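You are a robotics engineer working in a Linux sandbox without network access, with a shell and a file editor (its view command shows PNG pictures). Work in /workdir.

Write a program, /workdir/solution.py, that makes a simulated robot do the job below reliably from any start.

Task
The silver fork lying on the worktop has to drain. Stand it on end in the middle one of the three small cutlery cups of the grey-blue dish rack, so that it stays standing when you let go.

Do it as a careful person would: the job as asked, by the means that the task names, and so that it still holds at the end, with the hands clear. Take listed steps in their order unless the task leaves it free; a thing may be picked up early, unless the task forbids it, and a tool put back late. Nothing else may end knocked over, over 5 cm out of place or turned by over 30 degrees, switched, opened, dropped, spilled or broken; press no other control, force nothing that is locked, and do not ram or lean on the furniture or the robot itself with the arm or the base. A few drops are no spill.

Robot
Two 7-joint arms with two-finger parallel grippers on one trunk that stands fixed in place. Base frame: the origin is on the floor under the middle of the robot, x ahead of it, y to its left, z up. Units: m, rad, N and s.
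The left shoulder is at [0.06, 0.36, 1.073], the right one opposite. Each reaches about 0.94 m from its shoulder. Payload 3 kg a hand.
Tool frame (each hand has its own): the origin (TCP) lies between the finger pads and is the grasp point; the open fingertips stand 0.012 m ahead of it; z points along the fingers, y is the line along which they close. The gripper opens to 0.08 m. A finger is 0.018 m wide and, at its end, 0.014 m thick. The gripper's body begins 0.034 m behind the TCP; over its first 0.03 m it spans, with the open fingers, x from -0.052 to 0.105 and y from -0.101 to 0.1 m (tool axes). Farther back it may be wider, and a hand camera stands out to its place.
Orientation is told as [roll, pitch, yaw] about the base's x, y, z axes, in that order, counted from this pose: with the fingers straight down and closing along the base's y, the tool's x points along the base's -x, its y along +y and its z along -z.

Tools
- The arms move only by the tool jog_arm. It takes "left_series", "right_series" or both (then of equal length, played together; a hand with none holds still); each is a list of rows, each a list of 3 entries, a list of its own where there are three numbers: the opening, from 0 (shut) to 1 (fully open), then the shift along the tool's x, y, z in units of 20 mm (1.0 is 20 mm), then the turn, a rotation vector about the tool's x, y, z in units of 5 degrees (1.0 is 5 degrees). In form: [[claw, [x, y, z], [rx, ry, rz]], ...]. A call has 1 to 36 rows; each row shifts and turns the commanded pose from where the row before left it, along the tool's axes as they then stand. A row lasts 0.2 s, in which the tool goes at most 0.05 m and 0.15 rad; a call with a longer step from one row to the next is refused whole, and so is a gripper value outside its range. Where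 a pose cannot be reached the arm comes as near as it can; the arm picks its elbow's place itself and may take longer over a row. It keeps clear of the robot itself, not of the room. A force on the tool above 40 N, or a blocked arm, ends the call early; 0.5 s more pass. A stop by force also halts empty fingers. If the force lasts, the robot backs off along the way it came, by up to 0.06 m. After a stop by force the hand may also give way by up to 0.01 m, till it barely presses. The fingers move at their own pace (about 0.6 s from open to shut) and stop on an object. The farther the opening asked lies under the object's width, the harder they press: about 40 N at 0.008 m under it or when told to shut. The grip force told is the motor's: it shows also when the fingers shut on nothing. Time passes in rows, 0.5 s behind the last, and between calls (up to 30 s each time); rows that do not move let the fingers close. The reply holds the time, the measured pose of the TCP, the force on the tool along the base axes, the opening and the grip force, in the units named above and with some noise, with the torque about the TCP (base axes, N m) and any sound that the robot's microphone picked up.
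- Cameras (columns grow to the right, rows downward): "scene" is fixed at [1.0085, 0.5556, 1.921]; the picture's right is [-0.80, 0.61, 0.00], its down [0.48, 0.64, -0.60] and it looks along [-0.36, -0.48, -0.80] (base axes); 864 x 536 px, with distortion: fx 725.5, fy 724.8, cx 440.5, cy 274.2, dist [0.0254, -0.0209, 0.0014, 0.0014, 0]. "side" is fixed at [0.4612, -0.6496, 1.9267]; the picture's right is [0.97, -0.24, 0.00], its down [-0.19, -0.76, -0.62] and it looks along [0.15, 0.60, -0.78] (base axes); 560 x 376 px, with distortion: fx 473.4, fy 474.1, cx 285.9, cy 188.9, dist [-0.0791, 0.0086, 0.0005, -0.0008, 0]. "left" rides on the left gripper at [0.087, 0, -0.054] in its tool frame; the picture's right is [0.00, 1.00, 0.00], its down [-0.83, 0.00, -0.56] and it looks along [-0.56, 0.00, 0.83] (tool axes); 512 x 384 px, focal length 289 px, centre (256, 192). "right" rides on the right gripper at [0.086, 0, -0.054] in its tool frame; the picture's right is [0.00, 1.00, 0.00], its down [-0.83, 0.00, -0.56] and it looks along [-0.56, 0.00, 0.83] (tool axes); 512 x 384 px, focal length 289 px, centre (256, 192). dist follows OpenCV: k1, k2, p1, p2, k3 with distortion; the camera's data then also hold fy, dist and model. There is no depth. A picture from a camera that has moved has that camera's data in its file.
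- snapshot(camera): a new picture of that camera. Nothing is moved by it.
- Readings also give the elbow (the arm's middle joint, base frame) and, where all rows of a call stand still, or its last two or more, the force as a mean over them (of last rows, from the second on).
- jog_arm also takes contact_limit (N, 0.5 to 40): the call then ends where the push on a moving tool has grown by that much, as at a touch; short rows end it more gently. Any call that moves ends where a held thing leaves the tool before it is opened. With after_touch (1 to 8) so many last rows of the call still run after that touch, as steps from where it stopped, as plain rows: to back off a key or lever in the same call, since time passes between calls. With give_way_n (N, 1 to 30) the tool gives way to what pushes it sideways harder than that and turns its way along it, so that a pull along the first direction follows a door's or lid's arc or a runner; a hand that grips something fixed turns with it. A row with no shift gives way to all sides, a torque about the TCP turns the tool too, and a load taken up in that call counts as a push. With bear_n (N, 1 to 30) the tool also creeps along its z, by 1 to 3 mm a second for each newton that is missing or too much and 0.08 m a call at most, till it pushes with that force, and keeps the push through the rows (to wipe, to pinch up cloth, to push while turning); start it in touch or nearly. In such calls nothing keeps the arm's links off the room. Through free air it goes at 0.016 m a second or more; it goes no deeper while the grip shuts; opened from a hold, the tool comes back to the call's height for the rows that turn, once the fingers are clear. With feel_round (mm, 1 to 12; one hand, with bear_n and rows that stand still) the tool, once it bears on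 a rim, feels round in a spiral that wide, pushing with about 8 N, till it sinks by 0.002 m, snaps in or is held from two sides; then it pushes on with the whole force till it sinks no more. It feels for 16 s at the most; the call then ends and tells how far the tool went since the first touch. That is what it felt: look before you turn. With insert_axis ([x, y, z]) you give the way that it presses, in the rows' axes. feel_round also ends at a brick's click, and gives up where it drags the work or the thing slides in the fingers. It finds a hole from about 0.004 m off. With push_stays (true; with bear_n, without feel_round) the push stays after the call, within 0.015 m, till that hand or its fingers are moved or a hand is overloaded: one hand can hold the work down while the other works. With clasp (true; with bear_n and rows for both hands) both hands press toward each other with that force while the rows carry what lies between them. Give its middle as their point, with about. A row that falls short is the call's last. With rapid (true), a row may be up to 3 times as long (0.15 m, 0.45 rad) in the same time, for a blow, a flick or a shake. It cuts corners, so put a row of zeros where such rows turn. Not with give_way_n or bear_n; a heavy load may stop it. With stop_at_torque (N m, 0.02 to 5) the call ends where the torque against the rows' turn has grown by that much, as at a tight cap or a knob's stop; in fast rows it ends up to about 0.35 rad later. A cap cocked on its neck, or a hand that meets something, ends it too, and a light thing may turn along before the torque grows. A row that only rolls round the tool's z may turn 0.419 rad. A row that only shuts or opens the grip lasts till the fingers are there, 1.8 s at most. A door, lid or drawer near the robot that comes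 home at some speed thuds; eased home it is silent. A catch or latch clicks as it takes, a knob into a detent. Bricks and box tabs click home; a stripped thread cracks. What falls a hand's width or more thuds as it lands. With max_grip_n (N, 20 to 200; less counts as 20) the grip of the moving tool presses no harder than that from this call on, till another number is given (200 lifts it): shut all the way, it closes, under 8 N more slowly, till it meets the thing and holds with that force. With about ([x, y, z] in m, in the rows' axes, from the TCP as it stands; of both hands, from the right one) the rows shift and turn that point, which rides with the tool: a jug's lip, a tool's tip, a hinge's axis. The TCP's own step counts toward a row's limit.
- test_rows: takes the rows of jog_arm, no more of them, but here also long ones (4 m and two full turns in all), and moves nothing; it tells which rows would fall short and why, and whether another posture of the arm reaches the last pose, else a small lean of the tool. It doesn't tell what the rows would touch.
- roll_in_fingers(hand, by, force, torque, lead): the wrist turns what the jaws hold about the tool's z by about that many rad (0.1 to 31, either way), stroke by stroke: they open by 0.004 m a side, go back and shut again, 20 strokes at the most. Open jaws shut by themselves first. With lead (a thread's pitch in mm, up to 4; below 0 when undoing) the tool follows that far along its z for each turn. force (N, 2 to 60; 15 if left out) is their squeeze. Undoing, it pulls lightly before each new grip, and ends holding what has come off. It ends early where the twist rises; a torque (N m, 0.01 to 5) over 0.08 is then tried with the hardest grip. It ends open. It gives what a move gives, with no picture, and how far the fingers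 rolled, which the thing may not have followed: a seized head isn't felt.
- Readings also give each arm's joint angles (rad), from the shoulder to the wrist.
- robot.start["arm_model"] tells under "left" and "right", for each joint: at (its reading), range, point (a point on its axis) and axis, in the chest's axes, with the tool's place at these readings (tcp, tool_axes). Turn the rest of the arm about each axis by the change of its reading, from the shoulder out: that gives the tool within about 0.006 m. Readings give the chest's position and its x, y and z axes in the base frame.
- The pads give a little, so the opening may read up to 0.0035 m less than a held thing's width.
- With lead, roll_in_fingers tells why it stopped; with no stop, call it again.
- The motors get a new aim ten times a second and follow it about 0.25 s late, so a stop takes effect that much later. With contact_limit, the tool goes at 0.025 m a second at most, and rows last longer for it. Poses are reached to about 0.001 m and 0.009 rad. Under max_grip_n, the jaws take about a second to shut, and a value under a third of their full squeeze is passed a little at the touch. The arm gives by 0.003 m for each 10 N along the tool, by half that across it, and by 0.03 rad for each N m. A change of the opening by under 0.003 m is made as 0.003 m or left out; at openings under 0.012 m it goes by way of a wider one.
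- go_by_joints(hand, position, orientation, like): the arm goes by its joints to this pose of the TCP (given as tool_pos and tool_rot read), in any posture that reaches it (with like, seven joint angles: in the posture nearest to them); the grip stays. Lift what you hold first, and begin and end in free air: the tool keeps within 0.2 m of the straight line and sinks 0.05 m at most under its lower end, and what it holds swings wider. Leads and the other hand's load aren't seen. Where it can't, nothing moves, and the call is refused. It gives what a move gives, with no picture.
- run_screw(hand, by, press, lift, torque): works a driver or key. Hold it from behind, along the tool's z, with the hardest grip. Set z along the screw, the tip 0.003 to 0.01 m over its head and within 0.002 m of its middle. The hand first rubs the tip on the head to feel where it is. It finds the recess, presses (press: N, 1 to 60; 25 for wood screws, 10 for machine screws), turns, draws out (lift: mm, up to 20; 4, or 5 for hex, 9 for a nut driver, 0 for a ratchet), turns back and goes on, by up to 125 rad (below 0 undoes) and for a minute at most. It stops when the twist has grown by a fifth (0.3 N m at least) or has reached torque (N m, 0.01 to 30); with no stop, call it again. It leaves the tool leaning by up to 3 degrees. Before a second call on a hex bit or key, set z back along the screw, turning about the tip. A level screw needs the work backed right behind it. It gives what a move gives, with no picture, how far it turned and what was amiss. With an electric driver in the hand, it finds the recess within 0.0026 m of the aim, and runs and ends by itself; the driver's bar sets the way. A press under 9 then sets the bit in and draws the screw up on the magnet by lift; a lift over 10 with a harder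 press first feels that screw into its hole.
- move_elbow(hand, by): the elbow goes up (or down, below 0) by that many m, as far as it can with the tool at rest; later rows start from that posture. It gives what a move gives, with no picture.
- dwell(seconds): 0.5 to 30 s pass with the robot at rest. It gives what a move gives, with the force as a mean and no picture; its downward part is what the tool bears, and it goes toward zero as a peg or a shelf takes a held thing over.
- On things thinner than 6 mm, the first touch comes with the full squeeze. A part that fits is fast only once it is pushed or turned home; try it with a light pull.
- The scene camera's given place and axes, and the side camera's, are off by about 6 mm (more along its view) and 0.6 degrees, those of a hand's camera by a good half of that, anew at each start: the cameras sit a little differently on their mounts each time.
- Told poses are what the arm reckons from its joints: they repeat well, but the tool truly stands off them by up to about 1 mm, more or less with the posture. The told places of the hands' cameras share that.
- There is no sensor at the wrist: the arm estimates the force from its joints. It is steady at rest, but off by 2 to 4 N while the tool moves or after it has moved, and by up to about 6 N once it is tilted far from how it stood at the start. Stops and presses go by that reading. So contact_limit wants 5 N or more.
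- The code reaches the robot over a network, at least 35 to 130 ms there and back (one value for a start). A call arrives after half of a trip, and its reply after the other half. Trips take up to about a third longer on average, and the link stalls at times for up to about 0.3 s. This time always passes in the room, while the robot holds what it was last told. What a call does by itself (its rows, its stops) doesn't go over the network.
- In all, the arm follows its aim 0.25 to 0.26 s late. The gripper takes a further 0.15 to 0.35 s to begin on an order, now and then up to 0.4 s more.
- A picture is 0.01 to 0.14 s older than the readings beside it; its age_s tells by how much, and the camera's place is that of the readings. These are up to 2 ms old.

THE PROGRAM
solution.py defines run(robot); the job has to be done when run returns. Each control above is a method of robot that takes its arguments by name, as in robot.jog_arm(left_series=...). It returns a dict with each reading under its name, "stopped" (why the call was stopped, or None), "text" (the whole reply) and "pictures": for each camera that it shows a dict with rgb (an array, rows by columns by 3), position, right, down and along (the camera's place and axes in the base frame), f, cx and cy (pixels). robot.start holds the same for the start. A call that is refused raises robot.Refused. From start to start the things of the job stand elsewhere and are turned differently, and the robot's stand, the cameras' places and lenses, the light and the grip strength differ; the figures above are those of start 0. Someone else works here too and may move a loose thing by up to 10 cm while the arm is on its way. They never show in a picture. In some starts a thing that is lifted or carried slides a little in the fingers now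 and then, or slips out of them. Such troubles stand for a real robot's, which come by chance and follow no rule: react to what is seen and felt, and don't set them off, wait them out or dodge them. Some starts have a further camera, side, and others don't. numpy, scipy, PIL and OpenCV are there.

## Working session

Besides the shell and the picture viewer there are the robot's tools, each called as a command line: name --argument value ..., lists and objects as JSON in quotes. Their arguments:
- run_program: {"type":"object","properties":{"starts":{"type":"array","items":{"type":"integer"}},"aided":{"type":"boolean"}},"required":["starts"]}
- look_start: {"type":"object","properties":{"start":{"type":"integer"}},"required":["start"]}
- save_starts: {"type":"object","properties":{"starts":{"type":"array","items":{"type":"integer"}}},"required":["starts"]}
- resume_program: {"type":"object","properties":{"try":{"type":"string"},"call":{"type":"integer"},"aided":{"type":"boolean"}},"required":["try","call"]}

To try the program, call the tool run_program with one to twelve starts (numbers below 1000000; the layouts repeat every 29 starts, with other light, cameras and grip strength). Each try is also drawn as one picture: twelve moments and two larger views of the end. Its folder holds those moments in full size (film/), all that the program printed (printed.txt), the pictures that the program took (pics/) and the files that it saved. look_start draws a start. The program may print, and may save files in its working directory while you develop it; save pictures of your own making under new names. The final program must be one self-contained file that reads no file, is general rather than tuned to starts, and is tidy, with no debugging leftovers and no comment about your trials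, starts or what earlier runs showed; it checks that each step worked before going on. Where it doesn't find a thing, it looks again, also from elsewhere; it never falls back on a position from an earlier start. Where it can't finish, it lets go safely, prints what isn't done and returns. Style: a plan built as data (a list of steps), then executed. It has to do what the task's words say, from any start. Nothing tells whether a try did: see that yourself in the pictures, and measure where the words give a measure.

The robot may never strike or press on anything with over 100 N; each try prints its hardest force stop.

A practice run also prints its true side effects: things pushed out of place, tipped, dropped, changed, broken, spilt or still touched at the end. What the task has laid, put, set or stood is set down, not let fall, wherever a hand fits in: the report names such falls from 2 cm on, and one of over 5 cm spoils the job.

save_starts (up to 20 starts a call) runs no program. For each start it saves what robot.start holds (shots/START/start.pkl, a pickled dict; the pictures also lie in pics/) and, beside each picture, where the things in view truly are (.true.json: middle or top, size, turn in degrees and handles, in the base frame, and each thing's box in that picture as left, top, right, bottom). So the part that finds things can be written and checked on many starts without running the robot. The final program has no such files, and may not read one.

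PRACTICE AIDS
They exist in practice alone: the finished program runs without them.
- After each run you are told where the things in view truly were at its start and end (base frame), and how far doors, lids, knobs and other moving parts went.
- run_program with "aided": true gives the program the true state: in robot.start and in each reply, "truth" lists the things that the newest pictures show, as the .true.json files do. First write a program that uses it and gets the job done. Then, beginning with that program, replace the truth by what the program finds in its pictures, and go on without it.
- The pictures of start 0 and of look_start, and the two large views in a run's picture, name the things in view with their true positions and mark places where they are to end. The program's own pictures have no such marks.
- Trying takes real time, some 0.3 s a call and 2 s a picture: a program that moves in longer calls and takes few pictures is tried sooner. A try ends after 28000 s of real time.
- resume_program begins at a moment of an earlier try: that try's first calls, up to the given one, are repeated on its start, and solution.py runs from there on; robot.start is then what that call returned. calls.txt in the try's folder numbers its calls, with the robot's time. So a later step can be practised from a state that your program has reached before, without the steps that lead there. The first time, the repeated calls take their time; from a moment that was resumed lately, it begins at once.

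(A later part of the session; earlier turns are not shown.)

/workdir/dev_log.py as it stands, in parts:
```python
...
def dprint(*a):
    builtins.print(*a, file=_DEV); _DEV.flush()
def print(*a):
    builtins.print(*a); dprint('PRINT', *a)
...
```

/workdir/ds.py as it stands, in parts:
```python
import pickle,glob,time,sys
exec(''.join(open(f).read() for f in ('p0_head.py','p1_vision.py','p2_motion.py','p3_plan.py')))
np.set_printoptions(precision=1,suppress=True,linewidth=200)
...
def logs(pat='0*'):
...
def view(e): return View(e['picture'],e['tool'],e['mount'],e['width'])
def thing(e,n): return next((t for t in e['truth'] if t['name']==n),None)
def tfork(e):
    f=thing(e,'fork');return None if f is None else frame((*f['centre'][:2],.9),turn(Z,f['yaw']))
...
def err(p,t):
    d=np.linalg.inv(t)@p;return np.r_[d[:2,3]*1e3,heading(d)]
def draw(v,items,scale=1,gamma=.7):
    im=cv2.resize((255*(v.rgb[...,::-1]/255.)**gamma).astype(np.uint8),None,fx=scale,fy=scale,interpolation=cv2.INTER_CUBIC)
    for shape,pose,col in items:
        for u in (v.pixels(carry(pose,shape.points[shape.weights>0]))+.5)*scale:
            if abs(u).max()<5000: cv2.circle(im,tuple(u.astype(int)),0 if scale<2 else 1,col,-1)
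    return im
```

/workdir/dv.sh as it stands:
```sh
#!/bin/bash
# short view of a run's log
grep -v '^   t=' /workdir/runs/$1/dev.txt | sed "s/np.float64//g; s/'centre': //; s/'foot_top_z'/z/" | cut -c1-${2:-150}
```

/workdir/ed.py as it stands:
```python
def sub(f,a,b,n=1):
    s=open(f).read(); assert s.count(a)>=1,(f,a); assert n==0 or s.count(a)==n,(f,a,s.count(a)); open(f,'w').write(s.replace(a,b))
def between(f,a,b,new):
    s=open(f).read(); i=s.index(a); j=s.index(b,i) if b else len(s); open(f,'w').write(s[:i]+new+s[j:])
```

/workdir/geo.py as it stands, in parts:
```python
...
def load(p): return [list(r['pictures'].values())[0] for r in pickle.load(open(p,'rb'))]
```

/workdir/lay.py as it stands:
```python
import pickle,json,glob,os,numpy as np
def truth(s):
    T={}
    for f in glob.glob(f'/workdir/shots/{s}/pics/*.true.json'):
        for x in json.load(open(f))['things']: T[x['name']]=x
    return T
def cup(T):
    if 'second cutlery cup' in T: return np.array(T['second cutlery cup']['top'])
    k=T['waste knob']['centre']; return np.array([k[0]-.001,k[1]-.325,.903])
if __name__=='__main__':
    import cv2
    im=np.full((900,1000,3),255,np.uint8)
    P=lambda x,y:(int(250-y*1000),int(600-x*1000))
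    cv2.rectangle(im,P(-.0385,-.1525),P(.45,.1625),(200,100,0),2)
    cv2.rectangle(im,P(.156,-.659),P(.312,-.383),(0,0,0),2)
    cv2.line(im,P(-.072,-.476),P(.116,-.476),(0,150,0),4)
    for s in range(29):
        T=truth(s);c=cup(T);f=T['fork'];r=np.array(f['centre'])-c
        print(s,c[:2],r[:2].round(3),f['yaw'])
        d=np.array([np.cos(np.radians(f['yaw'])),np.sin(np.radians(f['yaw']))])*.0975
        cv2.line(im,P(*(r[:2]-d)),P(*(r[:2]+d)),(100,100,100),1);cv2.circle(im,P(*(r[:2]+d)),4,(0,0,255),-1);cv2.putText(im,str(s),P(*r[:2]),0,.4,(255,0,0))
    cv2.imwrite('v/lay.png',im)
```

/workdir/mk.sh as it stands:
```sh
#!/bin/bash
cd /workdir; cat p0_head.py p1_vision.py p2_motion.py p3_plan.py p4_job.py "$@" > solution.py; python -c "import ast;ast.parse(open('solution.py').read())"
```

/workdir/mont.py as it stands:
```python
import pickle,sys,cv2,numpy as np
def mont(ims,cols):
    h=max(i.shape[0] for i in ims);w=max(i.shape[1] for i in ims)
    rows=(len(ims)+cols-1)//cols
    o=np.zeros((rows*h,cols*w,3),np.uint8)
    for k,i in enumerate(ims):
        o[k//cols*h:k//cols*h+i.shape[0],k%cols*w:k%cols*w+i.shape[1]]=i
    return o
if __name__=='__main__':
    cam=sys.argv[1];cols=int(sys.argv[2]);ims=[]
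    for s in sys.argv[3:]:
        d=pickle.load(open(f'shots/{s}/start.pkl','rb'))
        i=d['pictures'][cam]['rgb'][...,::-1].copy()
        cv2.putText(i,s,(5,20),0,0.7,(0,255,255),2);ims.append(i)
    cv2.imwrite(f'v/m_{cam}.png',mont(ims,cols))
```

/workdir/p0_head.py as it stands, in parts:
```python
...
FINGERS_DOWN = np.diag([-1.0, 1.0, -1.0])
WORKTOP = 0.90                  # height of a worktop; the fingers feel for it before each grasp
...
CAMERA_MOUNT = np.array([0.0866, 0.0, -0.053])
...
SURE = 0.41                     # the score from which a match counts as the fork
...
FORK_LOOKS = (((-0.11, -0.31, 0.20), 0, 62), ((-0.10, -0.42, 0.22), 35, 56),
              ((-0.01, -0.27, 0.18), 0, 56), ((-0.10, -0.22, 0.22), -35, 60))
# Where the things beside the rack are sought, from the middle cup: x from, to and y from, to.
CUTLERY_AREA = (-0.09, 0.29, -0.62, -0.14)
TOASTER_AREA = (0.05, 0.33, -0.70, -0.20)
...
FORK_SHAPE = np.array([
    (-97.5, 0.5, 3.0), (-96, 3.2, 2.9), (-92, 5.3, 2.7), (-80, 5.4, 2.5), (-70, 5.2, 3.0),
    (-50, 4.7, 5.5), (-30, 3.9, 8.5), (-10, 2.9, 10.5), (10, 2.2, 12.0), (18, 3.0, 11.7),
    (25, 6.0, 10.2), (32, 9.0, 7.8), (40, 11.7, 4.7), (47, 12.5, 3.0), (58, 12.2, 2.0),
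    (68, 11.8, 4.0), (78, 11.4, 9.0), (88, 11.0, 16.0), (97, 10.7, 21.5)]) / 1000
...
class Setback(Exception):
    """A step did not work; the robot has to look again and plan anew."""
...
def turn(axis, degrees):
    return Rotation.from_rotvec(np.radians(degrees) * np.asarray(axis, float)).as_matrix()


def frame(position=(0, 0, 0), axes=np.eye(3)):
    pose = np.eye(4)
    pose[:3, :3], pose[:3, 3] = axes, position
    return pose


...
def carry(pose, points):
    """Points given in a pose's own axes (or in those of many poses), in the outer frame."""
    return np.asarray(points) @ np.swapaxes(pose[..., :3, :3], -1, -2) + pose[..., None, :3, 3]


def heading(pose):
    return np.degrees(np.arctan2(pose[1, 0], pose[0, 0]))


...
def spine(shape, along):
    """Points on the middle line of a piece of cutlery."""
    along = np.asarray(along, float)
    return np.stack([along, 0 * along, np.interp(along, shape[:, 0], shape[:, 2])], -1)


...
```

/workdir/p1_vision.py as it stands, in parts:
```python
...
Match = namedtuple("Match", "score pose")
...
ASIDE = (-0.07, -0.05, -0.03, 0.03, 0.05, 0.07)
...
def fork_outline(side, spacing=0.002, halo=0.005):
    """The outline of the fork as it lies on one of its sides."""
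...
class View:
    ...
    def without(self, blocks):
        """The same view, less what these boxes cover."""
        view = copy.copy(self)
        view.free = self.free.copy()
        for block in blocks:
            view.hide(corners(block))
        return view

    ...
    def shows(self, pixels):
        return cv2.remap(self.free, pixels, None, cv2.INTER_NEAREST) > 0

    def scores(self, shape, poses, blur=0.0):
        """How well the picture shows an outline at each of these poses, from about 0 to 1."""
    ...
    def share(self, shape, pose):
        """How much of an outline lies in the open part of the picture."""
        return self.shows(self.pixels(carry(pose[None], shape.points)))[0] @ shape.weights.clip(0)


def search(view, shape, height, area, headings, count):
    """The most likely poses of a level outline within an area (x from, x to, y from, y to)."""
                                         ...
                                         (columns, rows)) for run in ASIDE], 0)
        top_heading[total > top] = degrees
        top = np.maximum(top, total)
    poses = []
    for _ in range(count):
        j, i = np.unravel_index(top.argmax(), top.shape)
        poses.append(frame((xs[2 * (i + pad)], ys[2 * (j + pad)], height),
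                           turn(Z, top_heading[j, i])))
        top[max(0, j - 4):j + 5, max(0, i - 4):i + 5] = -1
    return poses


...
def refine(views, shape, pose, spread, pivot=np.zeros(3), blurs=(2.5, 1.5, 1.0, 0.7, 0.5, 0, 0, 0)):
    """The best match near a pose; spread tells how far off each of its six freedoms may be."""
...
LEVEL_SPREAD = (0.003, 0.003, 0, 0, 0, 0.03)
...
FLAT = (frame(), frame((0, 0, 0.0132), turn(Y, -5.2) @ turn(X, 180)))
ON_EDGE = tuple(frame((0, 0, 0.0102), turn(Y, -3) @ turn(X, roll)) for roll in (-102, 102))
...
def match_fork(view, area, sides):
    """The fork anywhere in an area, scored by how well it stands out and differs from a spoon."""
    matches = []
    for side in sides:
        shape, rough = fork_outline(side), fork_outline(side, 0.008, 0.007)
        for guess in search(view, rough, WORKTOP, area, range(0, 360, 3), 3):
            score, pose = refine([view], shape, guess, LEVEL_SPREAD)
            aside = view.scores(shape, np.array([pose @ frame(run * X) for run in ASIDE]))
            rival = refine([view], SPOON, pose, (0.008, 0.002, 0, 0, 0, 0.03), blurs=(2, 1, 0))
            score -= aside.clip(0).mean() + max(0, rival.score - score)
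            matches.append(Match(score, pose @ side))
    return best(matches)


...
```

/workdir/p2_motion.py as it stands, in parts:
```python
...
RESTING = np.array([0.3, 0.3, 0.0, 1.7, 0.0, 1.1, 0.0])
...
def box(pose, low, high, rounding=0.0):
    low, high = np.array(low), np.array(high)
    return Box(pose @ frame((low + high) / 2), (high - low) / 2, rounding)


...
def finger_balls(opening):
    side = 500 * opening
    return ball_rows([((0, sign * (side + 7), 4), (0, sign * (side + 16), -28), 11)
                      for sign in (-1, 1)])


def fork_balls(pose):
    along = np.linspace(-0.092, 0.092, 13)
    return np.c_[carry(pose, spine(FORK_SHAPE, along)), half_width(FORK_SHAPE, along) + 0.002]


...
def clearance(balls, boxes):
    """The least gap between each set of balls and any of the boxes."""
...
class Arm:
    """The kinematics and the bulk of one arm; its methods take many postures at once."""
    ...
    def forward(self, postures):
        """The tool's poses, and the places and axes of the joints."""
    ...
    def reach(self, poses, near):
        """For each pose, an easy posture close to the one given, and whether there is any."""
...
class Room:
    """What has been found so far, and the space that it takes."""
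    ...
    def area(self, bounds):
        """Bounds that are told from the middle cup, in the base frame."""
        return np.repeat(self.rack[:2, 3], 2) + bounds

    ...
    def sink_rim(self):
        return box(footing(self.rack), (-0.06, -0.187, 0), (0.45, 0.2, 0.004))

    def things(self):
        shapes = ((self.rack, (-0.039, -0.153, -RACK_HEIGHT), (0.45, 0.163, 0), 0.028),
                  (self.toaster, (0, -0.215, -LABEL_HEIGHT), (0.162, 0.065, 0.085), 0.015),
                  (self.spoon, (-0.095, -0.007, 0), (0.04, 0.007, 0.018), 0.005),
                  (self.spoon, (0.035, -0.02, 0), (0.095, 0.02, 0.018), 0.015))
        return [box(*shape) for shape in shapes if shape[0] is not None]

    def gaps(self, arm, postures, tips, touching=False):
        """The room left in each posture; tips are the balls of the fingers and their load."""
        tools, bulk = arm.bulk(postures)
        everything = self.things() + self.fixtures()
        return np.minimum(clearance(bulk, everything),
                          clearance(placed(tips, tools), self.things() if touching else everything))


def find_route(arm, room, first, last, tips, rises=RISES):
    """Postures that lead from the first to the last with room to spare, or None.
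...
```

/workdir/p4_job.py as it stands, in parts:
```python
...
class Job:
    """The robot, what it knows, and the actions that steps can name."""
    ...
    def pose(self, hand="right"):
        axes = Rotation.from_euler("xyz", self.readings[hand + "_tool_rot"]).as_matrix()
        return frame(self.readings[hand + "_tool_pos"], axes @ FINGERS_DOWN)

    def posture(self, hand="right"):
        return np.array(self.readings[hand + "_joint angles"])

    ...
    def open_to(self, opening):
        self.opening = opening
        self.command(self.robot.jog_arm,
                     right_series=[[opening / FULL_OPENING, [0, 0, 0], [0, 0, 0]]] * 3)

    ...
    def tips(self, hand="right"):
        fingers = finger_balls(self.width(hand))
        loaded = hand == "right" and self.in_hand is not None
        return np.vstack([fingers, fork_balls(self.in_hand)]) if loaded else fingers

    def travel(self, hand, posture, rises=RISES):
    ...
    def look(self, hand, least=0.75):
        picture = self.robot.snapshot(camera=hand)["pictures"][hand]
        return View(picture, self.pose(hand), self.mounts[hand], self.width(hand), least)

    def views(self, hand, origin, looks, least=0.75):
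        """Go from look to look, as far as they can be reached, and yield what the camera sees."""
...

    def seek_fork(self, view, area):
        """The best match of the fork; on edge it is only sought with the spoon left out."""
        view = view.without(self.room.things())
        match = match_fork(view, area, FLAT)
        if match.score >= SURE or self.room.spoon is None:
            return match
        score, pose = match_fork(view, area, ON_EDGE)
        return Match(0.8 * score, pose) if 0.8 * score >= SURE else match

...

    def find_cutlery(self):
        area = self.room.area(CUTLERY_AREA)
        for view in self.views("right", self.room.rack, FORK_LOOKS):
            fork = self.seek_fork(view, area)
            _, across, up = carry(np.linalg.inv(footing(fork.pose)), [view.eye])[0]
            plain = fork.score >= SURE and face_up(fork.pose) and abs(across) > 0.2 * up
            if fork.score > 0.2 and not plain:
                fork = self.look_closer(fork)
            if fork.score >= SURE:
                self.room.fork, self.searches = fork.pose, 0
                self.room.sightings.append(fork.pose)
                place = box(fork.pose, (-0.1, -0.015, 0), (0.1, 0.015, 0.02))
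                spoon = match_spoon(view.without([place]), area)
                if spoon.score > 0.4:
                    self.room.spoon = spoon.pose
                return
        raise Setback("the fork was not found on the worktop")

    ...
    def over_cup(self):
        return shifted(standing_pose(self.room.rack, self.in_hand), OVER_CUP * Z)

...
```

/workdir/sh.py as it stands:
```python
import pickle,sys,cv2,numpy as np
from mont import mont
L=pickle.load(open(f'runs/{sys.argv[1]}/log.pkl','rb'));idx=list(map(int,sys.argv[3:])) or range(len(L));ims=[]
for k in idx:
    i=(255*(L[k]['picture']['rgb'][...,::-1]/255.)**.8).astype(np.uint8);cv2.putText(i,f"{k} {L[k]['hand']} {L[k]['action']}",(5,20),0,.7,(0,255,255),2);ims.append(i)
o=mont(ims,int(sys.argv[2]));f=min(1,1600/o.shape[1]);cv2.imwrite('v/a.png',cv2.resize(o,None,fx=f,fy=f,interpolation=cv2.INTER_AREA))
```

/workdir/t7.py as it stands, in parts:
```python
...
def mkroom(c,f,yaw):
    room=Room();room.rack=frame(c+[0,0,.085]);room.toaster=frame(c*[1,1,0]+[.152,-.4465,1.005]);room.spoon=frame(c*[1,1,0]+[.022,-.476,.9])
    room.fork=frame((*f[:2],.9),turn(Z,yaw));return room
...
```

```bash
cd /workdir && grep -B3 "out of reach" runs/025_start112/dev.txt | head -8 | cut -c1-140; for s in 124 133; do echo == $s; ./dv.sh 025_start$s 170 | grep -A60 "flipped" | grep -E "look|match_fork|PRINT" | head -34; done
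```

```text
   look 6 t=-1.0 right {'centre': [0.606, -0.187, 0.945], 'yaw': -71.0, 'tilt': 0, 'foot_top_z': [0.934, 0.956]}
      M follow_held 0.90 [0.6063, -0.1873, 0.9343] -70.4  moved 0.3 mm 2.6 deg share 0.50
STEP carry_to_cup []
PRINT Setback: a pose is out of reach.
--
   look 12 t=-1.0 right {'centre': [0.607, -0.189, 0.946], 'yaw': -70.0, 'tilt': 0, 'foot_top_z': [0.935, 0.957]}
      M follow_held 0.88 [0.6066, -0.1893, 0.9339] -70.2  moved 0.8 mm 2.0 deg share 0.51
STEP carry_to_cup []
== 124
PRINT Setback: flipped on purpose.
   look 14 t=-1.0 left {[0.756, -0.094, 0.974], 'yaw': 5.0, 'tilt': 137, z: [0.9, 1.048]}
   look 15 t=-1.0 right {[0.777, 0.003, 0.903], 'yaw': -56.0, 'tilt': 175, z: [0.884, 0.922]}
      M match_fork 0.38 [0.776, 0.0047, 0.9132] -56.5 DOWN err -2.0 0.1 -0.5
      M match_fork 0.41 [0.625, 0.0501, 0.9102] 64.2 DOWN err -124.1 -99.6 120.2
   look 16 t=-1.0 right {[0.777, 0.003, 0.903], 'yaw': -56.0, 'tilt': 175, z: [0.884, 0.922]}
      M match_fork 0.26 [0.776, 0.0041, 0.9132] -56.6 DOWN err -1.5 -0.2 -0.6
      M match_fork 0.39 [0.6248, 0.0361, 0.9102] 63.6 DOWN err -112.6 -107.7 119.6
   look 17 t=-1.0 right {[0.777, 0.003, 0.903], 'yaw': -56.0, 'tilt': 175, z: [0.884, 0.922]}
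      M match_fork 0.41 [0.7752, 0.0064, 0.9132] -56.4 DOWN err -3.9 0.4 -0.4
      M match_fork 0.48 [0.6841, 0.071, 0.9102] -24.7 DOWN err -108.3 -38.9 31.3
PRINT Setback: the fork was not found on the worktop.
   look 18 t=-1.0 left {[0.777, 0.003, 0.903], 'yaw': -56.0, 'tilt': 175, z: [0.884, 0.922]}
   look 19 t=-1.0 right {[0.777, 0.003, 0.903], 'yaw': -56.0, 'tilt': 175, z: [0.884, 0.922]}
      M match_fork 0.37 [0.7762, 0.0041, 0.9132] -56.6 DOWN err -1.4 -0.0 -0.6
      M match_fork 0.40 [0.6241, 0.0416, 0.9102] 63.1 DOWN err -117.5 -105.2 119.1
   look 20 t=-1.0 right {[0.777, 0.003, 0.903], 'yaw': -56.0, 'tilt': 175, z: [0.884, 0.922]}
      M match_fork 0.27 [0.8481, 0.0769, 0.9] -158.4  err -21.5 100.3 -102.4
      M match_fork 0.39 [0.6257, 0.0055, 0.9102] 64.1 DOWN err -86.6 -124.0 120.1
   look 21 t=-1.0 right {[0.777, 0.003, 0.903], 'yaw': -56.0, 'tilt': 175, z: [0.884, 0.922]}
      M match_fork 0.39 [0.7754, 0.0063, 0.9132] -56.4 DOWN err -3.6 0.5 -0.4
      M match_fork 0.48 [0.6806, 0.0695, 0.9102] -21.9 DOWN err -109.0 -42.7 34.1
PRINT Setback: the fork was not found on the worktop.
   look 22 t=-1.0 left {[0.777, 0.003, 0.903], 'yaw': -56.0, 'tilt': 175, z: [0.884, 0.922]}
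   look 23 t=-1.0 right {[0.777, 0.003, 0.903], 'yaw': -56.0, 'tilt': 175, z: [0.884, 0.922]}
      M match_fork 0.38 [0.7763, 0.0046, 0.9132] -56.7 DOWN err -1.7 0.3 -0.7
      M match_fork 0.40 [0.6244, 0.0497, 0.9102] 64.4 DOWN err -124.1 -100.4 120.4
   look 24 t=-1.0 right {[0.777, 0.003, 0.903], 'yaw': -56.0, 'tilt': 175, z: [0.884, 0.922]}
      M match_fork 0.26 [0.777, 0.0036, 0.9132] -56.5 DOWN err -0.5 0.3 -0.5
      M match_fork 0.39 [0.6255, 0.0356, 0.9102] 63.8 DOWN err -111.8 -107.4 119.8
   look 25 t=-1.0 right {[0.777, 0.003, 0.903], 'yaw': -56.0, 'tilt': 175, z: [0.884, 0.922]}
      M match_fork 0.40 [0.7761, 0.0063, 0.9132] -56.4 DOWN err -3.2 1.1 -0.4
      M match_fork 0.48 [0.6802, 0.0697, 0.9102] -21.4 DOWN err -109.4 -43.0 34.6
PRINT Setback: the fork was not found on the worktop.
== 133
PRINT Setback: flipped on purpose.
   look 8 t=-1.0 left {[0.806, -0.094, 0.977], 'yaw': 7.0, 'tilt': 135, z: [0.9, 1.053]}
   look 9 t=-1.0 right {[0.814, -0.005, 0.904], 'yaw': -48.0, 'tilt': 176, z: [0.886, 0.922]}
      M match_fork 0.22 [1.011, 0.0472, 0.9] -175.9  err 93.0 181.3 -127.9
      M match_fork 0.45 [0.8074, 0.0107, 0.9102] 144.5 DOWN err -16.1 5.6 -167.5
   look 10 t=-1.0 right {[0.814, -0.005, 0.904], 'yaw': -48.0, 'tilt': 176, z: [0.886, 0.922]}
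      M match_fork 0.20 [1.0106, 0.0419, 0.9] -176.3  err 96.7 177.5 -128.3
      M match_fork 0.40 [0.6754, 0.0184, 0.9102] 65.0 DOWN err -110.1 -87.3 113.0
   look 11 t=-1.0 right {[0.814, -0.005, 0.904], 'yaw': -48.0, 'tilt': 176, z: [0.886, 0.922]}
      M match_fork 0.25 [1.0316, 0.065, 0.9] -175.3  err 93.5 208.5 -127.3
      M match_fork 0.58 [0.6959, 0.067, 0.9102] -16.4 DOWN err -132.5 -39.6 31.6
   look 12 t=-1.0 right {[0.814, -0.005, 0.904], 'yaw': -48.0, 'tilt': 176, z: [0.886, 0.922]}
      M match_fork 0.23 [0.795, 0.0644, 0.9] -175.5  err -64.3 32.3 -127.5
      M match_fork 0.47 [0.7983, 0.0148, 0.9102] 145.6 DOWN err -25.2 1.6 -166.4
PRINT Setback: the fork was not found on the worktop.
   look 13 t=-1.0 left {[0.814, -0.005, 0.904], 'yaw': -48.0, 'tilt': 176, z: [0.886, 0.922]}
   look 14 t=-1.0 right {[0.814, -0.005, 0.904], 'yaw': -48.0, 'tilt': 176, z: [0.886, 0.922]}
      M match_fork 0.22 [1.0113, 0.047, 0.9] -175.9  err 93.4 181.4 -127.9
      M match_fork 0.45 [0.8055, 0.0111, 0.9102] 145.1 DOWN err -17.7 4.4 -166.9
   look 15 t=-1.0 right {[0.814, -0.005, 0.904], 'yaw': -48.0, 'tilt': 176, z: [0.886, 0.922]}
      M match_fork 0.22 [1.0115, 0.0417, 0.9] -176.4  err 97.5 178.0 -128.4
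      M match_fork 0.40 [0.6733, 0.0341, 0.9102] 63.6 DOWN err -123.2 -78.4 111.6
   look 16 t=-1.0 right {[0.814, -0.005, 0.904], 'yaw': -48.0, 'tilt': 176, z: [0.886, 0.922]}
      M match_fork 0.18 [1.0212, 0.0533, 0.9132] 175.5 DOWN err 95.3 192.9 -136.5
      M match_fork 0.58 [0.6996, 0.0664, 0.9102] -18.3 DOWN err -129.6 -37.3 29.7
   look 17 t=-1.0 right {[0.814, -0.005, 0.904], 'yaw': -48.0, 'tilt': 176, z: [0.886, 0.922]}
      M match_fork 0.31 [0.8041, -0.001, 0.9132] -43.2 DOWN err -9.6 -4.7 4.8
      M match_fork 0.46 [0.7965, 0.0158, 0.9102] 146.0 DOWN err -27.2 0.9 -166.0
PRINT Setback: the fork was not found on the worktop.
   look 18 t=-1.0 left {[0.814, -0.005, 0.904], 'yaw': -48.0, 'tilt': 176, z: [0.886, 0.922]}
   look 19 t=-1.0 right {[0.814, -0.005, 0.904], 'yaw': -48.0, 'tilt': 176, z: [0.886, 0.922]}
      M match_fork 0.24 [1.0095, 0.0468, 0.9] -176.1  err 92.3 179.9 -128.1
      M match_fork 0.46 [0.8077, 0.0102, 0.9102] 144.2 DOWN err -15.5 5.5 -167.8
   look 20 t=-1.0 right {[0.814, -0.005, 0.904], 'yaw': -48.0, 'tilt': 176, z: [0.886, 0.922]}
```

```bash
cd /workdir && python sh.py 025_start133 3 9 10 11 && cp v/a.png v/b.png && python sh.py 025_start124 3 15 16 17 && python -c "
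import cv2,numpy as np
cv2.imwrite('v/a.png',np.vstack([cv2.imread('v/b.png'),cv2.imread('v/a.png')]))"
```

```text
(no output)
```

View /workdir/v/a.png

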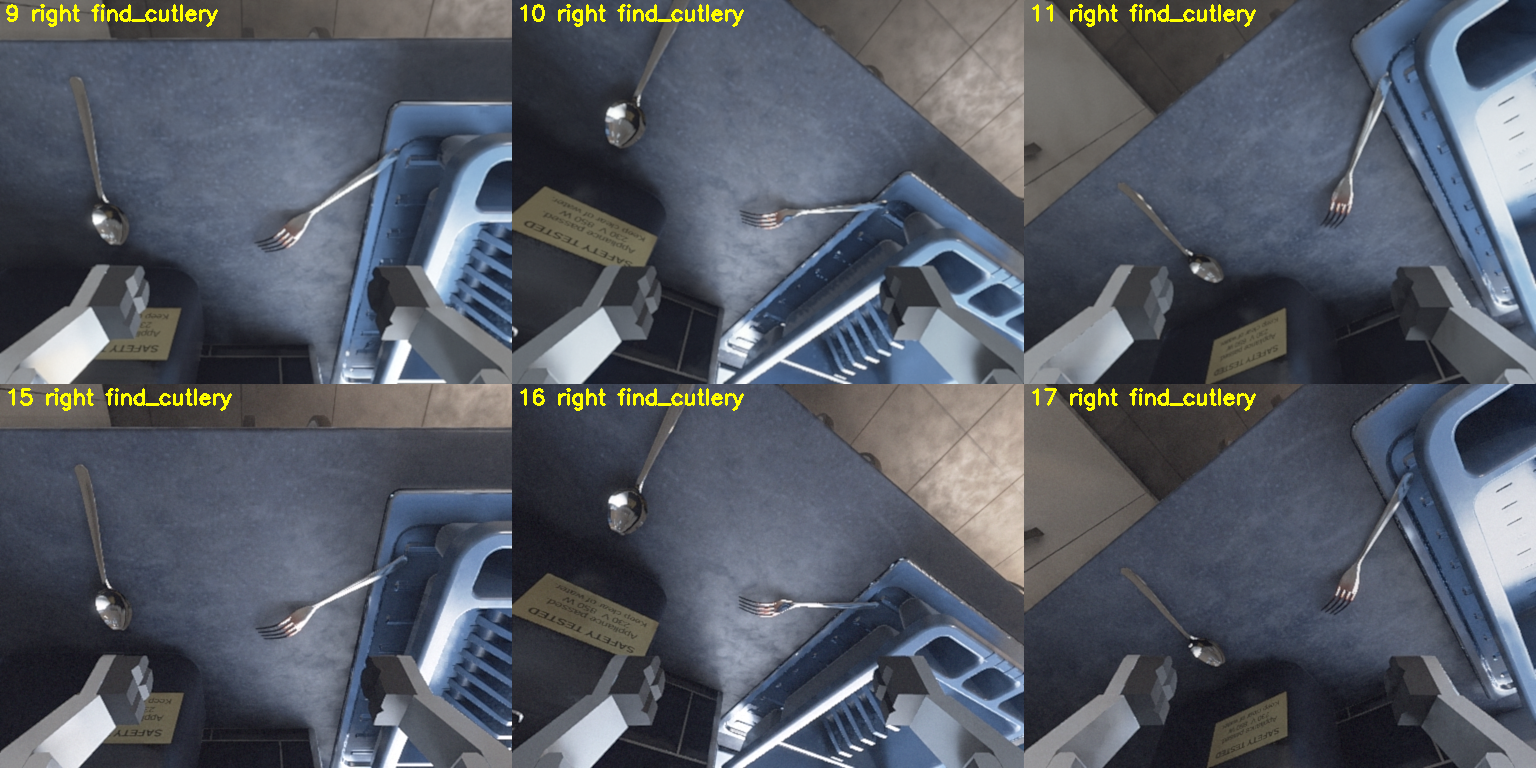

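```bash
cd /workdir && grep -A22 "flipped" runs/025_start124/dev.txt | cut -c1-190; cat > t30.py <<'EOF'
from ds import *
from lay import truth,cup
d=pickle.load(open('shots/8/start.pkl','rb'));arm=Arm(d,'right')
L=pickle.load(open('runs/025_start124/log.pkl','rb'));e=L[15];room=Room();vars(room).update(e['room'])
def camera_over(place, bearing, dip):
    axes = turn(Z, bearing) @ turn(Y, dip - 56) @ FINGERS_DOWN
    return frame(np.asarray(place) - axes @ CAMERA_MOUNT, axes)
f=np.array([.776,.005,.9132])
for off in ((-0.09, 0, 0.18), (-0.12, 0, 0.25)):
  for b in (0,30,-30,60,-60,85,-85):
    P=camera_over(f+turn(Z,b)@off,b,62);q,ok=arm.reach(P[None],RESTING);print(off,b,ok,room.gaps(arm,q,finger_balls(.08))*1e3)
for off,b,dip in FORK_LOOKS:
    P=camera_over(room.rack[:3,3]+off,b,dip);q,ok=arm.reach(P[None],RESTING);print(off,b,ok,room.gaps(arm,q,finger_balls(.08))*1e3)
print(room.toaster)
EOF
python t30.py
```

```text
PRINT Setback: flipped on purpose.
STEP let_go []
   t=96.8 jog r [0.7264, -0.0912, 1.0251] [-0.864, -1.515, 0.939] q [1.41, 0.71, -1.07, 1.93, -2.57, 0.57, -3.02]  F [2.5, 1.1, 1.5] w 0.0258  
STEP lift_clear []
STEP open_to [0.08]
   t=98.6 jog r [0.7263, -0.0912, 1.025] [-0.866, -1.515, 0.939] q [1.41, 0.71, -1.07, 1.93, -2.57, 0.57, -3.02]  F [2.5, 1.1, 1.5] w 0.0801  
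STEP find_rack []
   look 14 t=-1.0 left {'centre': [0.756, -0.094, 0.974], 'yaw': 5.0, 'tilt': 137, 'foot_top_z': [0.9, 1.048]}
      M follow_rack 0.60 [0.6985, 0.2277, 0.988] -0.1  moved 1.0 mm 0.1 deg
STEP find_toaster []
STEP find_cutlery []
   t=101.1 go r [0.7123, -0.0894, 1.0501] [1.63, -0.056, -1.909] q [1.23, 0.52, -0.73, 1.95, -1.94, 0.95, -2.15] dq 0.02 F [2.7, 3.9, 1.3] w 0.0801  
   t=103.1 go r [0.6978, -0.0877, 1.0754] [0.684, 1.248, 3.051] q [1.02, 0.49, -0.44, 1.72, -1.26, 1.21, -1.24] dq 0.01 F [3.1, 2.0, -0.2] w 0.0801  
   t=105.1 go r [0.6833, -0.0852, 1.1011] [-0.588, 0.419, 0.96] q [0.74, 0.48, -0.18, 1.41, -0.62, 1.42, -0.37] dq 0.00 F [0.6, 1.6, -0.3] w 0.0801  
   t=106.9 go r [0.6698, -0.0832, 1.1263] [0.0, 0.104, 0.0] q [0.39, 0.44, 0.04, 1.3, 0.03, 1.49, 0.42] dq 0.00 F [-0.8, -0.6, -0.3] w 0.0801  
   look 15 t=-1.0 right {'centre': [0.777, 0.003, 0.903], 'yaw': -56.0, 'tilt': 175, 'foot_top_z': [0.884, 0.922]}
      M match_fork 0.38 [0.776, 0.0047, 0.9132] -56.5 DOWN err -2.0 0.1 -0.5
      M match_fork 0.41 [0.625, 0.0501, 0.9102] 64.2 DOWN err -124.1 -99.6 120.2
   t=121.7 go r [0.6701, -0.1432, 1.1549] [0.003, 0.0, 0.614] q [0.28, 0.28, 0.08, 1.48, -0.02, 1.38, -0.26] dq 0.07 F [-0.1, -0.4, -0.7] w 0.0801  
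   look 16 t=-1.0 right {'centre': [0.777, 0.003, 0.903], 'yaw': -56.0, 'tilt': 175, 'foot_top_z': [0.884, 0.922]}
      M match_fork 0.26 [0.776, 0.0041, 0.9132] -56.6 DOWN err -1.5 -0.2 -0.6
      M match_fork 0.39 [0.6248, 0.0361, 0.9102] 63.6 DOWN err -112.6 -107.7 119.6
   t=135.2 go r [0.6678, -0.0916, 1.1526] [0.021, 0.026, -0.005] q [0.37, 0.36, 0.04, 1.37, 0.01, 1.43, 0.42] dq 0.02 F [-0.6, -1.4, 0.3] w 0.0801  
(-0.09, 0, 0.18) 0 [False] [36.1]
(-0.09, 0, 0.18) 30 [False] [44.2]
(-0.09, 0, 0.18) -30 [False] [37.]
(-0.09, 0, 0.18) 60 [False] [61.2]
(-0.09, 0, 0.18) -60 [False] [45.6]
(-0.09, 0, 0.18) 85 [False] [76.3]
(-0.09, 0, 0.18) -85 [False] [58.2]
(-0.12, 0, 0.25) 0 [False] [61.4]
(-0.12, 0, 0.25) 30 [False] [58.9]
(-0.12, 0, 0.25) -30 [False] [62.6]
(-0.12, 0, 0.25) 60 [False] [55.8]
(-0.12, 0, 0.25) -60 [False] [64.6]
(-0.12, 0, 0.25) 85 [False] [54.9]
(-0.12, 0, 0.25) -85 [False] [63.3]
(-0.11, -0.31, 0.2) 0 [ True] [103.3]
(-0.1, -0.42, 0.22) 35 [ True] [129.1]
(-0.01, -0.27, 0.18) 0 [False] [44.1]
(-0.1, -0.22, 0.22) -35 [ True] [118.]
[[ 1.  -0.   0.   0.8]
 [ 0.   1.   0.  -0.2]
 [ 0.   0.   1.   1. ]
 [ 0.   0.   0.   1. ]]
```

```bash
cd /workdir && cat > t31.py <<'EOF'
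from ds import *
ims=[]
for run,ks in (('025_start133',(9,11)),('025_start124',(15,17))):
  L=pickle.load(open(f'runs/{run}/log.pkl','rb'))
  for k in ks:
    e=L[k];room=Room();vars(room).update(e['room']);v=view(e).without(room.things());t=tfork(e)
    sh=fork_outline(FLAT[1]);m=refine([v],sh,t,LEVEL_SPREAD);m2=refine([v],sh,t,(.003,.003,.002,.05,.03,.03))
    aside=v.scores(sh,np.array([m.pose@frame(r*X) for r in ASIDE]))
    g=search(v,fork_outline(FLAT[1],.008,.007),WORKTOP,room.area(CUTLERY_AREA),range(0,360,3),6)
    print(run,k,'%.2f %.2f'%(m.score,m2.score),err(m.pose,t),(aside*100).round(),'share %.2f'%v.share(sh,m.pose),[err(p,t).round().tolist() for p in g],room.spoon[:2,3]*100)
    im=draw(v,[(sh,m.pose,(0,0,255))],3);im[cv2.resize(v.free,None,fx=3,fy=3,interpolation=0)==0]//=2;ims.append(im[100:900,600:1400])
cv2.imwrite('v/a.png',cv2.resize(mont(ims,2),None,fx=.85,fy=.85,interpolation=cv2.INTER_AREA))
EOF
python t31.py
```

```text
025_start133 9 0.50 0.56 [-3.3  1.6 -0.5] [18. 19. 19. 15. 11.  8.] share 1.00 [[100.0, 200.0, -135.0], [94.0, 192.0, -135.0], [87.0, 185.0, -135.0], [-4.0, 3.0, -0.0], [-132.0, -32.0, -39.0], [-72.0, -25.0, 66.0]] [ 77.  -24.9]
025_start133 11 0.51 0.54 [-4.4  2.2 -0. ] [23. 23. 27. 15. 10.  4.] share 1.00 [[86.0, 207.0, 42.0], [100.0, 200.0, -138.0], [88.0, 186.0, -138.0], [93.0, 215.0, 42.0], [78.0, 198.0, 42.0], [-5.0, 1.0, -0.0]] [ 77.  -24.9]
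025_start124 15 0.56 0.62 [-2.   0.2 -0.4] [20. 20. 25. 20. 16. 11.] share 0.94 [[65.0, 182.0, 59.0], [-2.0, 1.0, -1.0], [71.0, 191.0, 59.0], [78.0, 201.0, 59.0], [-66.0, -52.0, 74.0], [57.0, 195.0, 50.0]] [ 71.4 -24.8]
025_start124 17 0.55 0.60 [-3.9  0.4 -0.4] [17. 20. 23. 16. 10.  1.] share 0.93 [[-4.0, 0.0, -1.0], [60.0, 179.0, -130.0], [51.0, 190.0, 50.0], [67.0, 189.0, -130.0], [63.0, 211.0, 50.0], [3.0, 118.0, -118.0]] [ 71.4 -24.8]
```

View /workdir/v/a.png

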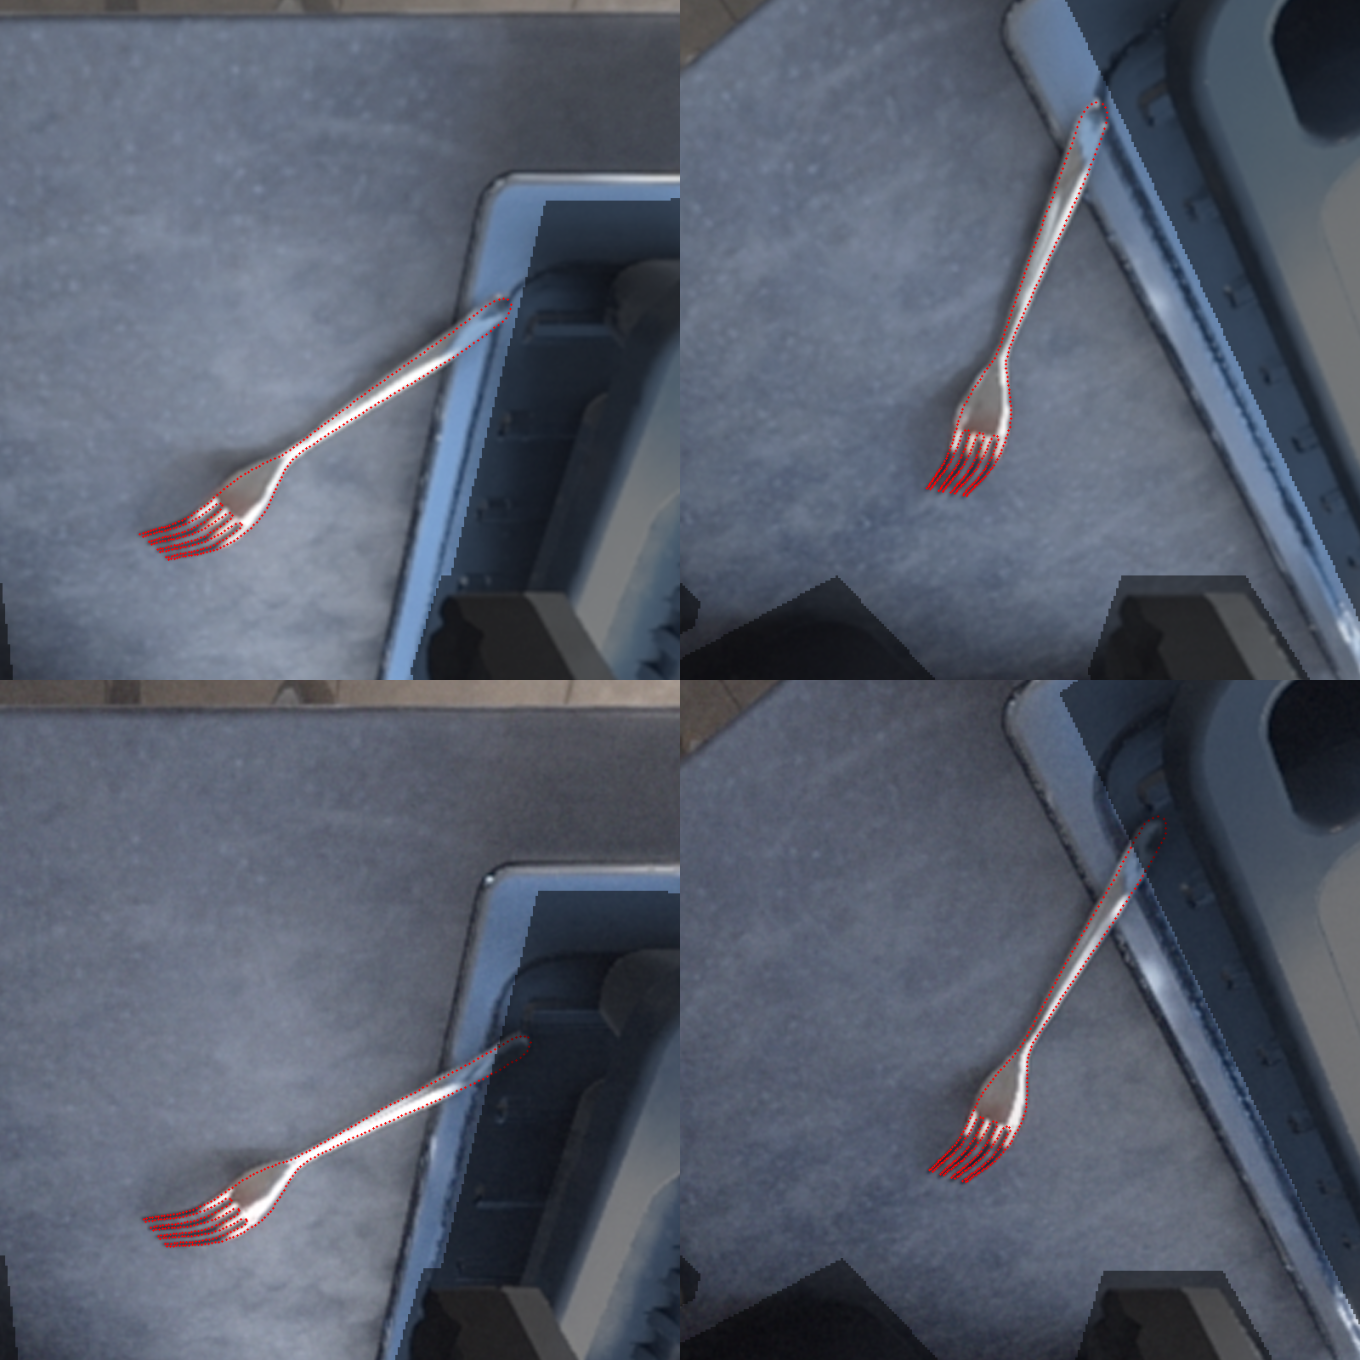

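```bash
cd /workdir && cat > t32.py <<'EOF'
import sys
exec(open('t7.py').read().split("if __name__")[0])
def camera_over(place, bearing, dip):
    axes = turn(Z, bearing) @ turn(Y, dip - 56) @ FINGERS_DOWN
    return frame(np.asarray(place) - axes @ CAMERA_MOUNT, axes)
rng=np.random.default_rng(1);N=0;R=[]
K=(((-0.09,0,0.18),62),((-0.12,0,0.25),62),((-0.15,0,0.16),46),((-0.18,0,0.19),46),((-0.21,0,0.15),36));B=(0,30,-30,60,-60,85,-85)
while N<150:
    s=rng.integers(29);d=pickle.load(open(f'shots/{s}/start.pkl','rb'));T=truth(s);c=cup(T)
    f=c+[rng.uniform(-.05,.2),rng.uniform(-.42,-.19),0];yaw=rng.uniform(-180,180)
    room=mkroom(c,f,yaw);arm=Arm(d,'right')
    if clearance(fork_balls(room.fork),room.things())<.0: continue
    N+=1;P=np.array([camera_over(f+turn(Z,b)@o,b,dip) for o,dip in K for b in B]);q,ok=arm.reach(P,RESTING)
    ok=(ok&(room.gaps(arm,q,finger_balls(.08))>.015)).reshape(len(K),-1);side=np.abs(np.sin(np.radians(np.array(B)-yaw)))>.7
    R.append((ok.any(1),(ok&side).any(1)))
R=np.array(R)
for combo in ([0],[0,1],[0,2],[0,3],[0,4],[0,1,2],[0,2,4],[0,3,4],[0,1,2,3,4]): print(combo,R[:,:,combo].any(2).mean(0))
EOF
python t32.py
```

```text
[0] [0.69 0.69]
[0, 1] [0.7  0.69]
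[0, 2] [0.96 0.92]
[0, 3] [0.98 0.95]
[0, 4] [1.   0.95]
[0, 1, 2] [0.96 0.92]
[0, 2, 4] [1.   0.97]
[0, 3, 4] [1.   0.97]
[0, 1, 2, 3, 4] [1.   0.97]
```

```bash
cd /workdir && cat > e96.py <<'EOF'
from ed import sub,between
sub('p1_vision.py', '''        top[max(0, j - 4):j + 5, max(0, i - 4):i + 5] = -1
''', '''        apart = cell * np.hypot(*np.ogrid[-j:rows - j, -i:columns - i])
        alike = np.cos(np.radians(top_heading - top_heading[j, i])) > 0.98
        top[apart < np.where(alike, 0.05, 0.009)] = -1
''')
sub('p1_vision.py', '''        for guess in search(view, rough, WORKTOP, area, range(0, 360, 3), 3):
            score, pose''', '''        for guess in search(view, rough, WORKTOP, area, range(0, 360, 3), 4):
            score, pose''')
sub('p0_head.py', '''# Where the things beside''', '''# And of these from the fork, before they are turned to a bearing.
CLOSE_LOOKS = (((-0.09, 0, 0.18), 62), ((-0.15, 0, 0.16), 46), ((-0.21, 0, 0.15), 36))
# Where the things beside''')
between('p4_job.py', '    def seek_fork(self', '    def find_cutlery', '''    def convincing(self, match):
        """Whether a match counts as the fork; a little less will do after a vain search."""
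        return match.score >= SURE - 0.03 * (self.searches - 1)

    def seek_fork(self, view, area):
        """The best match of the fork; on edge it is only sought away from other narrow things."""
        view = view.without(self.room.things())
        flat = match_fork(view, area, FLAT)
        if self.convincing(flat) or self.room.spoon is None:
            return flat
        score, pose = match_fork(view.without([self.room.sink_rim()]), area, ON_EDGE)
        return Match(0.8 * score, pose) if 0.8 * score >= SURE else flat

    def look_closer(self, fork):
        """A second opinion on a match, if possible from its side, where the fork's arch shows."""
        looks = [(turn(Z, bearing) @ offset, bearing, dip) for offset, dip in CLOSE_LOOKS
                 for bearing in (0, 30, -30, 60, -60, 85, -85)]
        looks.sort(key=lambda look: abs(np.sin(np.radians(look[1] - heading(fork.pose)))) < 0.7)
        for view in self.views("right", fork.pose, looks):
            return self.seek_fork(view, np.repeat(fork.pose[:2, 3], 2) + (-0.1, 0.1, -0.1, 0.1))
        return fork

''')
sub('p4_job.py', '''            if fork.score >= SURE:
                self.room.fork, self''', '''            if self.convincing(fork):
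                self.room.fork, self''')
sub('p2_motion.py', '(-0.06, -0.187, 0), (0.45, 0.2, 0.004)', '(-0.064, -0.19, 0), (0.45, 0.2, 0.004)')
EOF
python e96.py && ./mk.sh && cat > t33.py <<'EOF'
from ds import *
part=int(sys.argv[1]);N=0
for n,L in logs('02[0245]*'):
    seen=0
    for k,e in enumerate(L):
        if e['action']!='find_cutlery': continue
        seen+=1
        if seen>5: break
        N+=1
        if N%2!=part: continue
        f=thing(e,'fork')
        if f is None: continue
        room=Room();vars(room).update(e['room']);v=view(e).without(room.things());t=tfork(e);area=room.area(CUTLERY_AREA)
        m=match_fork(v,area,FLAT);E=err(m.pose,t);ok=abs(E[:2]).max()<12 and abs(E[2])<6 and (f['tilt']>90)==(m.pose[2,2]<0)
        v0=v.without([box(t,(-.1,-.017,0),(.1,.017,.02))]);z=match_fork(v0,area,FLAT)
        y=match_fork(v0.without([room.sink_rim()]),area,ON_EDGE).score*.8 if room.spoon is not None else 0
        print(n,k,f['tilt'],'%.2f'%m.score,'ok' if ok else 'WRONG','null %.2f'%z.score,(z.pose[:2,3]-room.rack[:2,3])*100,'edge %.2f'%y,'spoon' if room.spoon is not None else '',flush=True)
EOF
(timeout 570 python t33.py 0 > o1.txt 2>&1 & timeout 570 python t33.py 1 > o2.txt 2>&1; wait); cat o1.txt o2.txt | sort > o3.txt; wc -l o3.txt; grep WRONG o3.txt; echo; sort -k4,4n o3.txt | head -14; echo; sort -k7,7nr o3.txt | head -8; echo; grep -o 'edge [0-9.]*' o3.txt | sort -r | head -5
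```

```text
71 o3.txt
020_start104 2 0 0.53 WRONG null 0.23 [  3.1 -48. ] edge 0.00 

020_start102 3 0 0.36 ok null 0.22 [ 26.4 -18.3] edge 0.00 
024_start115 15 175 0.38 ok null 0.22 [ -4.8 -15.5] edge 0.31 spoon
022_start114 12 0 0.39 ok null 0.32 [  5.2 -16.2] edge 0.29 spoon
020_start102 2 0 0.40 ok null 0.27 [ 26.6 -17.9] edge 0.00 
024_start115 8 175 0.40 ok null 0.21 [ -4.8 -15.7] edge 0.29 spoon
022_start114 6 0 0.41 ok null 0.35 [  5.1 -16.1] edge 0.29 spoon
022_start114 2 0 0.46 ok null 0.36 [  5. -16.] edge 0.00 
022_start123 2 0 0.47 ok null 0.29 [  5.2 -18.2] edge 0.00 
020_start102 4 0 0.48 ok null 0.38 [ 12.5 -16.3] edge 0.00 
022_start119 2 0 0.49 ok null 0.24 [ 26.6 -17.9] edge 0.00 
020_start100 2 0 0.50 ok null 0.27 [  5.2 -16.3] edge 0.00 
022_start122 2 0 0.50 ok null 0.30 [ 28.3 -16.5] edge 0.00 
022_start119 5 0 0.51 ok null 0.23 [ 26.9 -17.9] edge 0.26 spoon
020_start104 2 0 0.53 WRONG null 0.23 [  3.1 -48. ] edge 0.00 

022_start114 13 0 0.66 ok null 0.41 [ 19.7 -16.2] edge 0.14 spoon
022_start114 7 0 0.66 ok null 0.41 [ 19.9 -16.3] edge 0.14 spoon
020_start102 4 0 0.48 ok null 0.38 [ 12.5 -16.3] edge 0.00 
020_start103 16 0 0.64 ok null 0.37 [  8.8 -16.5] edge 0.31 spoon
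022_start123 11 0 0.59 ok null 0.37 [  8.9 -16.6] edge 0.29 spoon
022_start114 2 0 0.46 ok null 0.36 [  5. -16.] edge 0.00 
020_start110 7 0 0.60 ok null 0.35 [  8.9 -16.7] edge 0.33 spoon
022_start114 6 0 0.41 ok null 0.35 [  5.1 -16.1] edge 0.29 spoon

edge 0.34
edge 0.33
edge 0.32
edge 0.32
edge 0.31
```

```bash
cd /workdir && cat > e97.py <<'EOF'
from ed import sub,between
sub('p0_head.py', 'CUTLERY_AREA = (-0.09, 0.29, -0.62, -0.14)', 'CUTLERY_AREA = (-0.09, 0.29, -0.62, -0.175)')
sub('p4_job.py', '''    def look_closer(self, fork):''', '''    def look_closer(self, fork, area):''')
sub('p4_job.py', '''        for view in self.views("right", fork.pose, looks):
            return self.seek_fork(view, np.repeat(fork.pose[:2, 3], 2) + (-0.1, 0.1, -0.1, 0.1))
''', '''        around = np.repeat(fork.pose[:2, 3], 2) + (-0.1, 0.1, -0.1, 0.1)
        for view in self.views("right", fork.pose, looks):
            return self.seek_fork(view, around.clip(area[[0, 0, 2, 2]], area[[1, 1, 3, 3]]))
''')
sub('p4_job.py', 'fork = self.look_closer(fork)', 'fork = self.look_closer(fork, area)')
EOF
python e97.py && ./mk.sh && cat > dev_drop.py <<'EOF'


# drop the fork on purpose somewhere on the way to the cup
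_cc = Job.carry_to_cup
_N = [0]
_rng = np.random.default_rng(int(time.time()))
def _cc2(self):
    _N[0] += 1
    if _N[0] > 2: return _cc(self)
    arm = self.arms['right']
    q, ok = arm.reach(self.over_cup()[None], self.posture())
    route = np.vstack([self.posture(), find_route(arm, self.room, self.posture(), q[0], self.tips())])
    path = np.linspace(route[:-1], route[1:], 10, axis=1).reshape(-1, 7)
    T = arm.forward(path)[0]; F = T @ self.in_hand
    dy = F[:, 1, 3] - self.room.rack[1, 3]; low = carry(F, spine(FORK_SHAPE, np.linspace(-.097, .097, 9)))[..., 2].min(1) - WORKTOP
    last = np.flatnonzero((dy > -0.19) | (low > 0.13))[0]
    k = int(_rng.integers(last // 2, last + 1))
    self.travel('right', path[k])
    dprint('DROP at dy %.3f low %.3f pitch %.0f' % (dy[k], low[k], np.degrees(np.arcsin(-F[k, 2, 0]))))
    self.in_hand = None; self.open_to(0.05)
    raise Setback('dropped on purpose')
Job.carry_to_cup = _cc2
ROUNDS = 16
EOF
./mk.sh dev_log.py dev_drop.py
```

```text
(no output)
```

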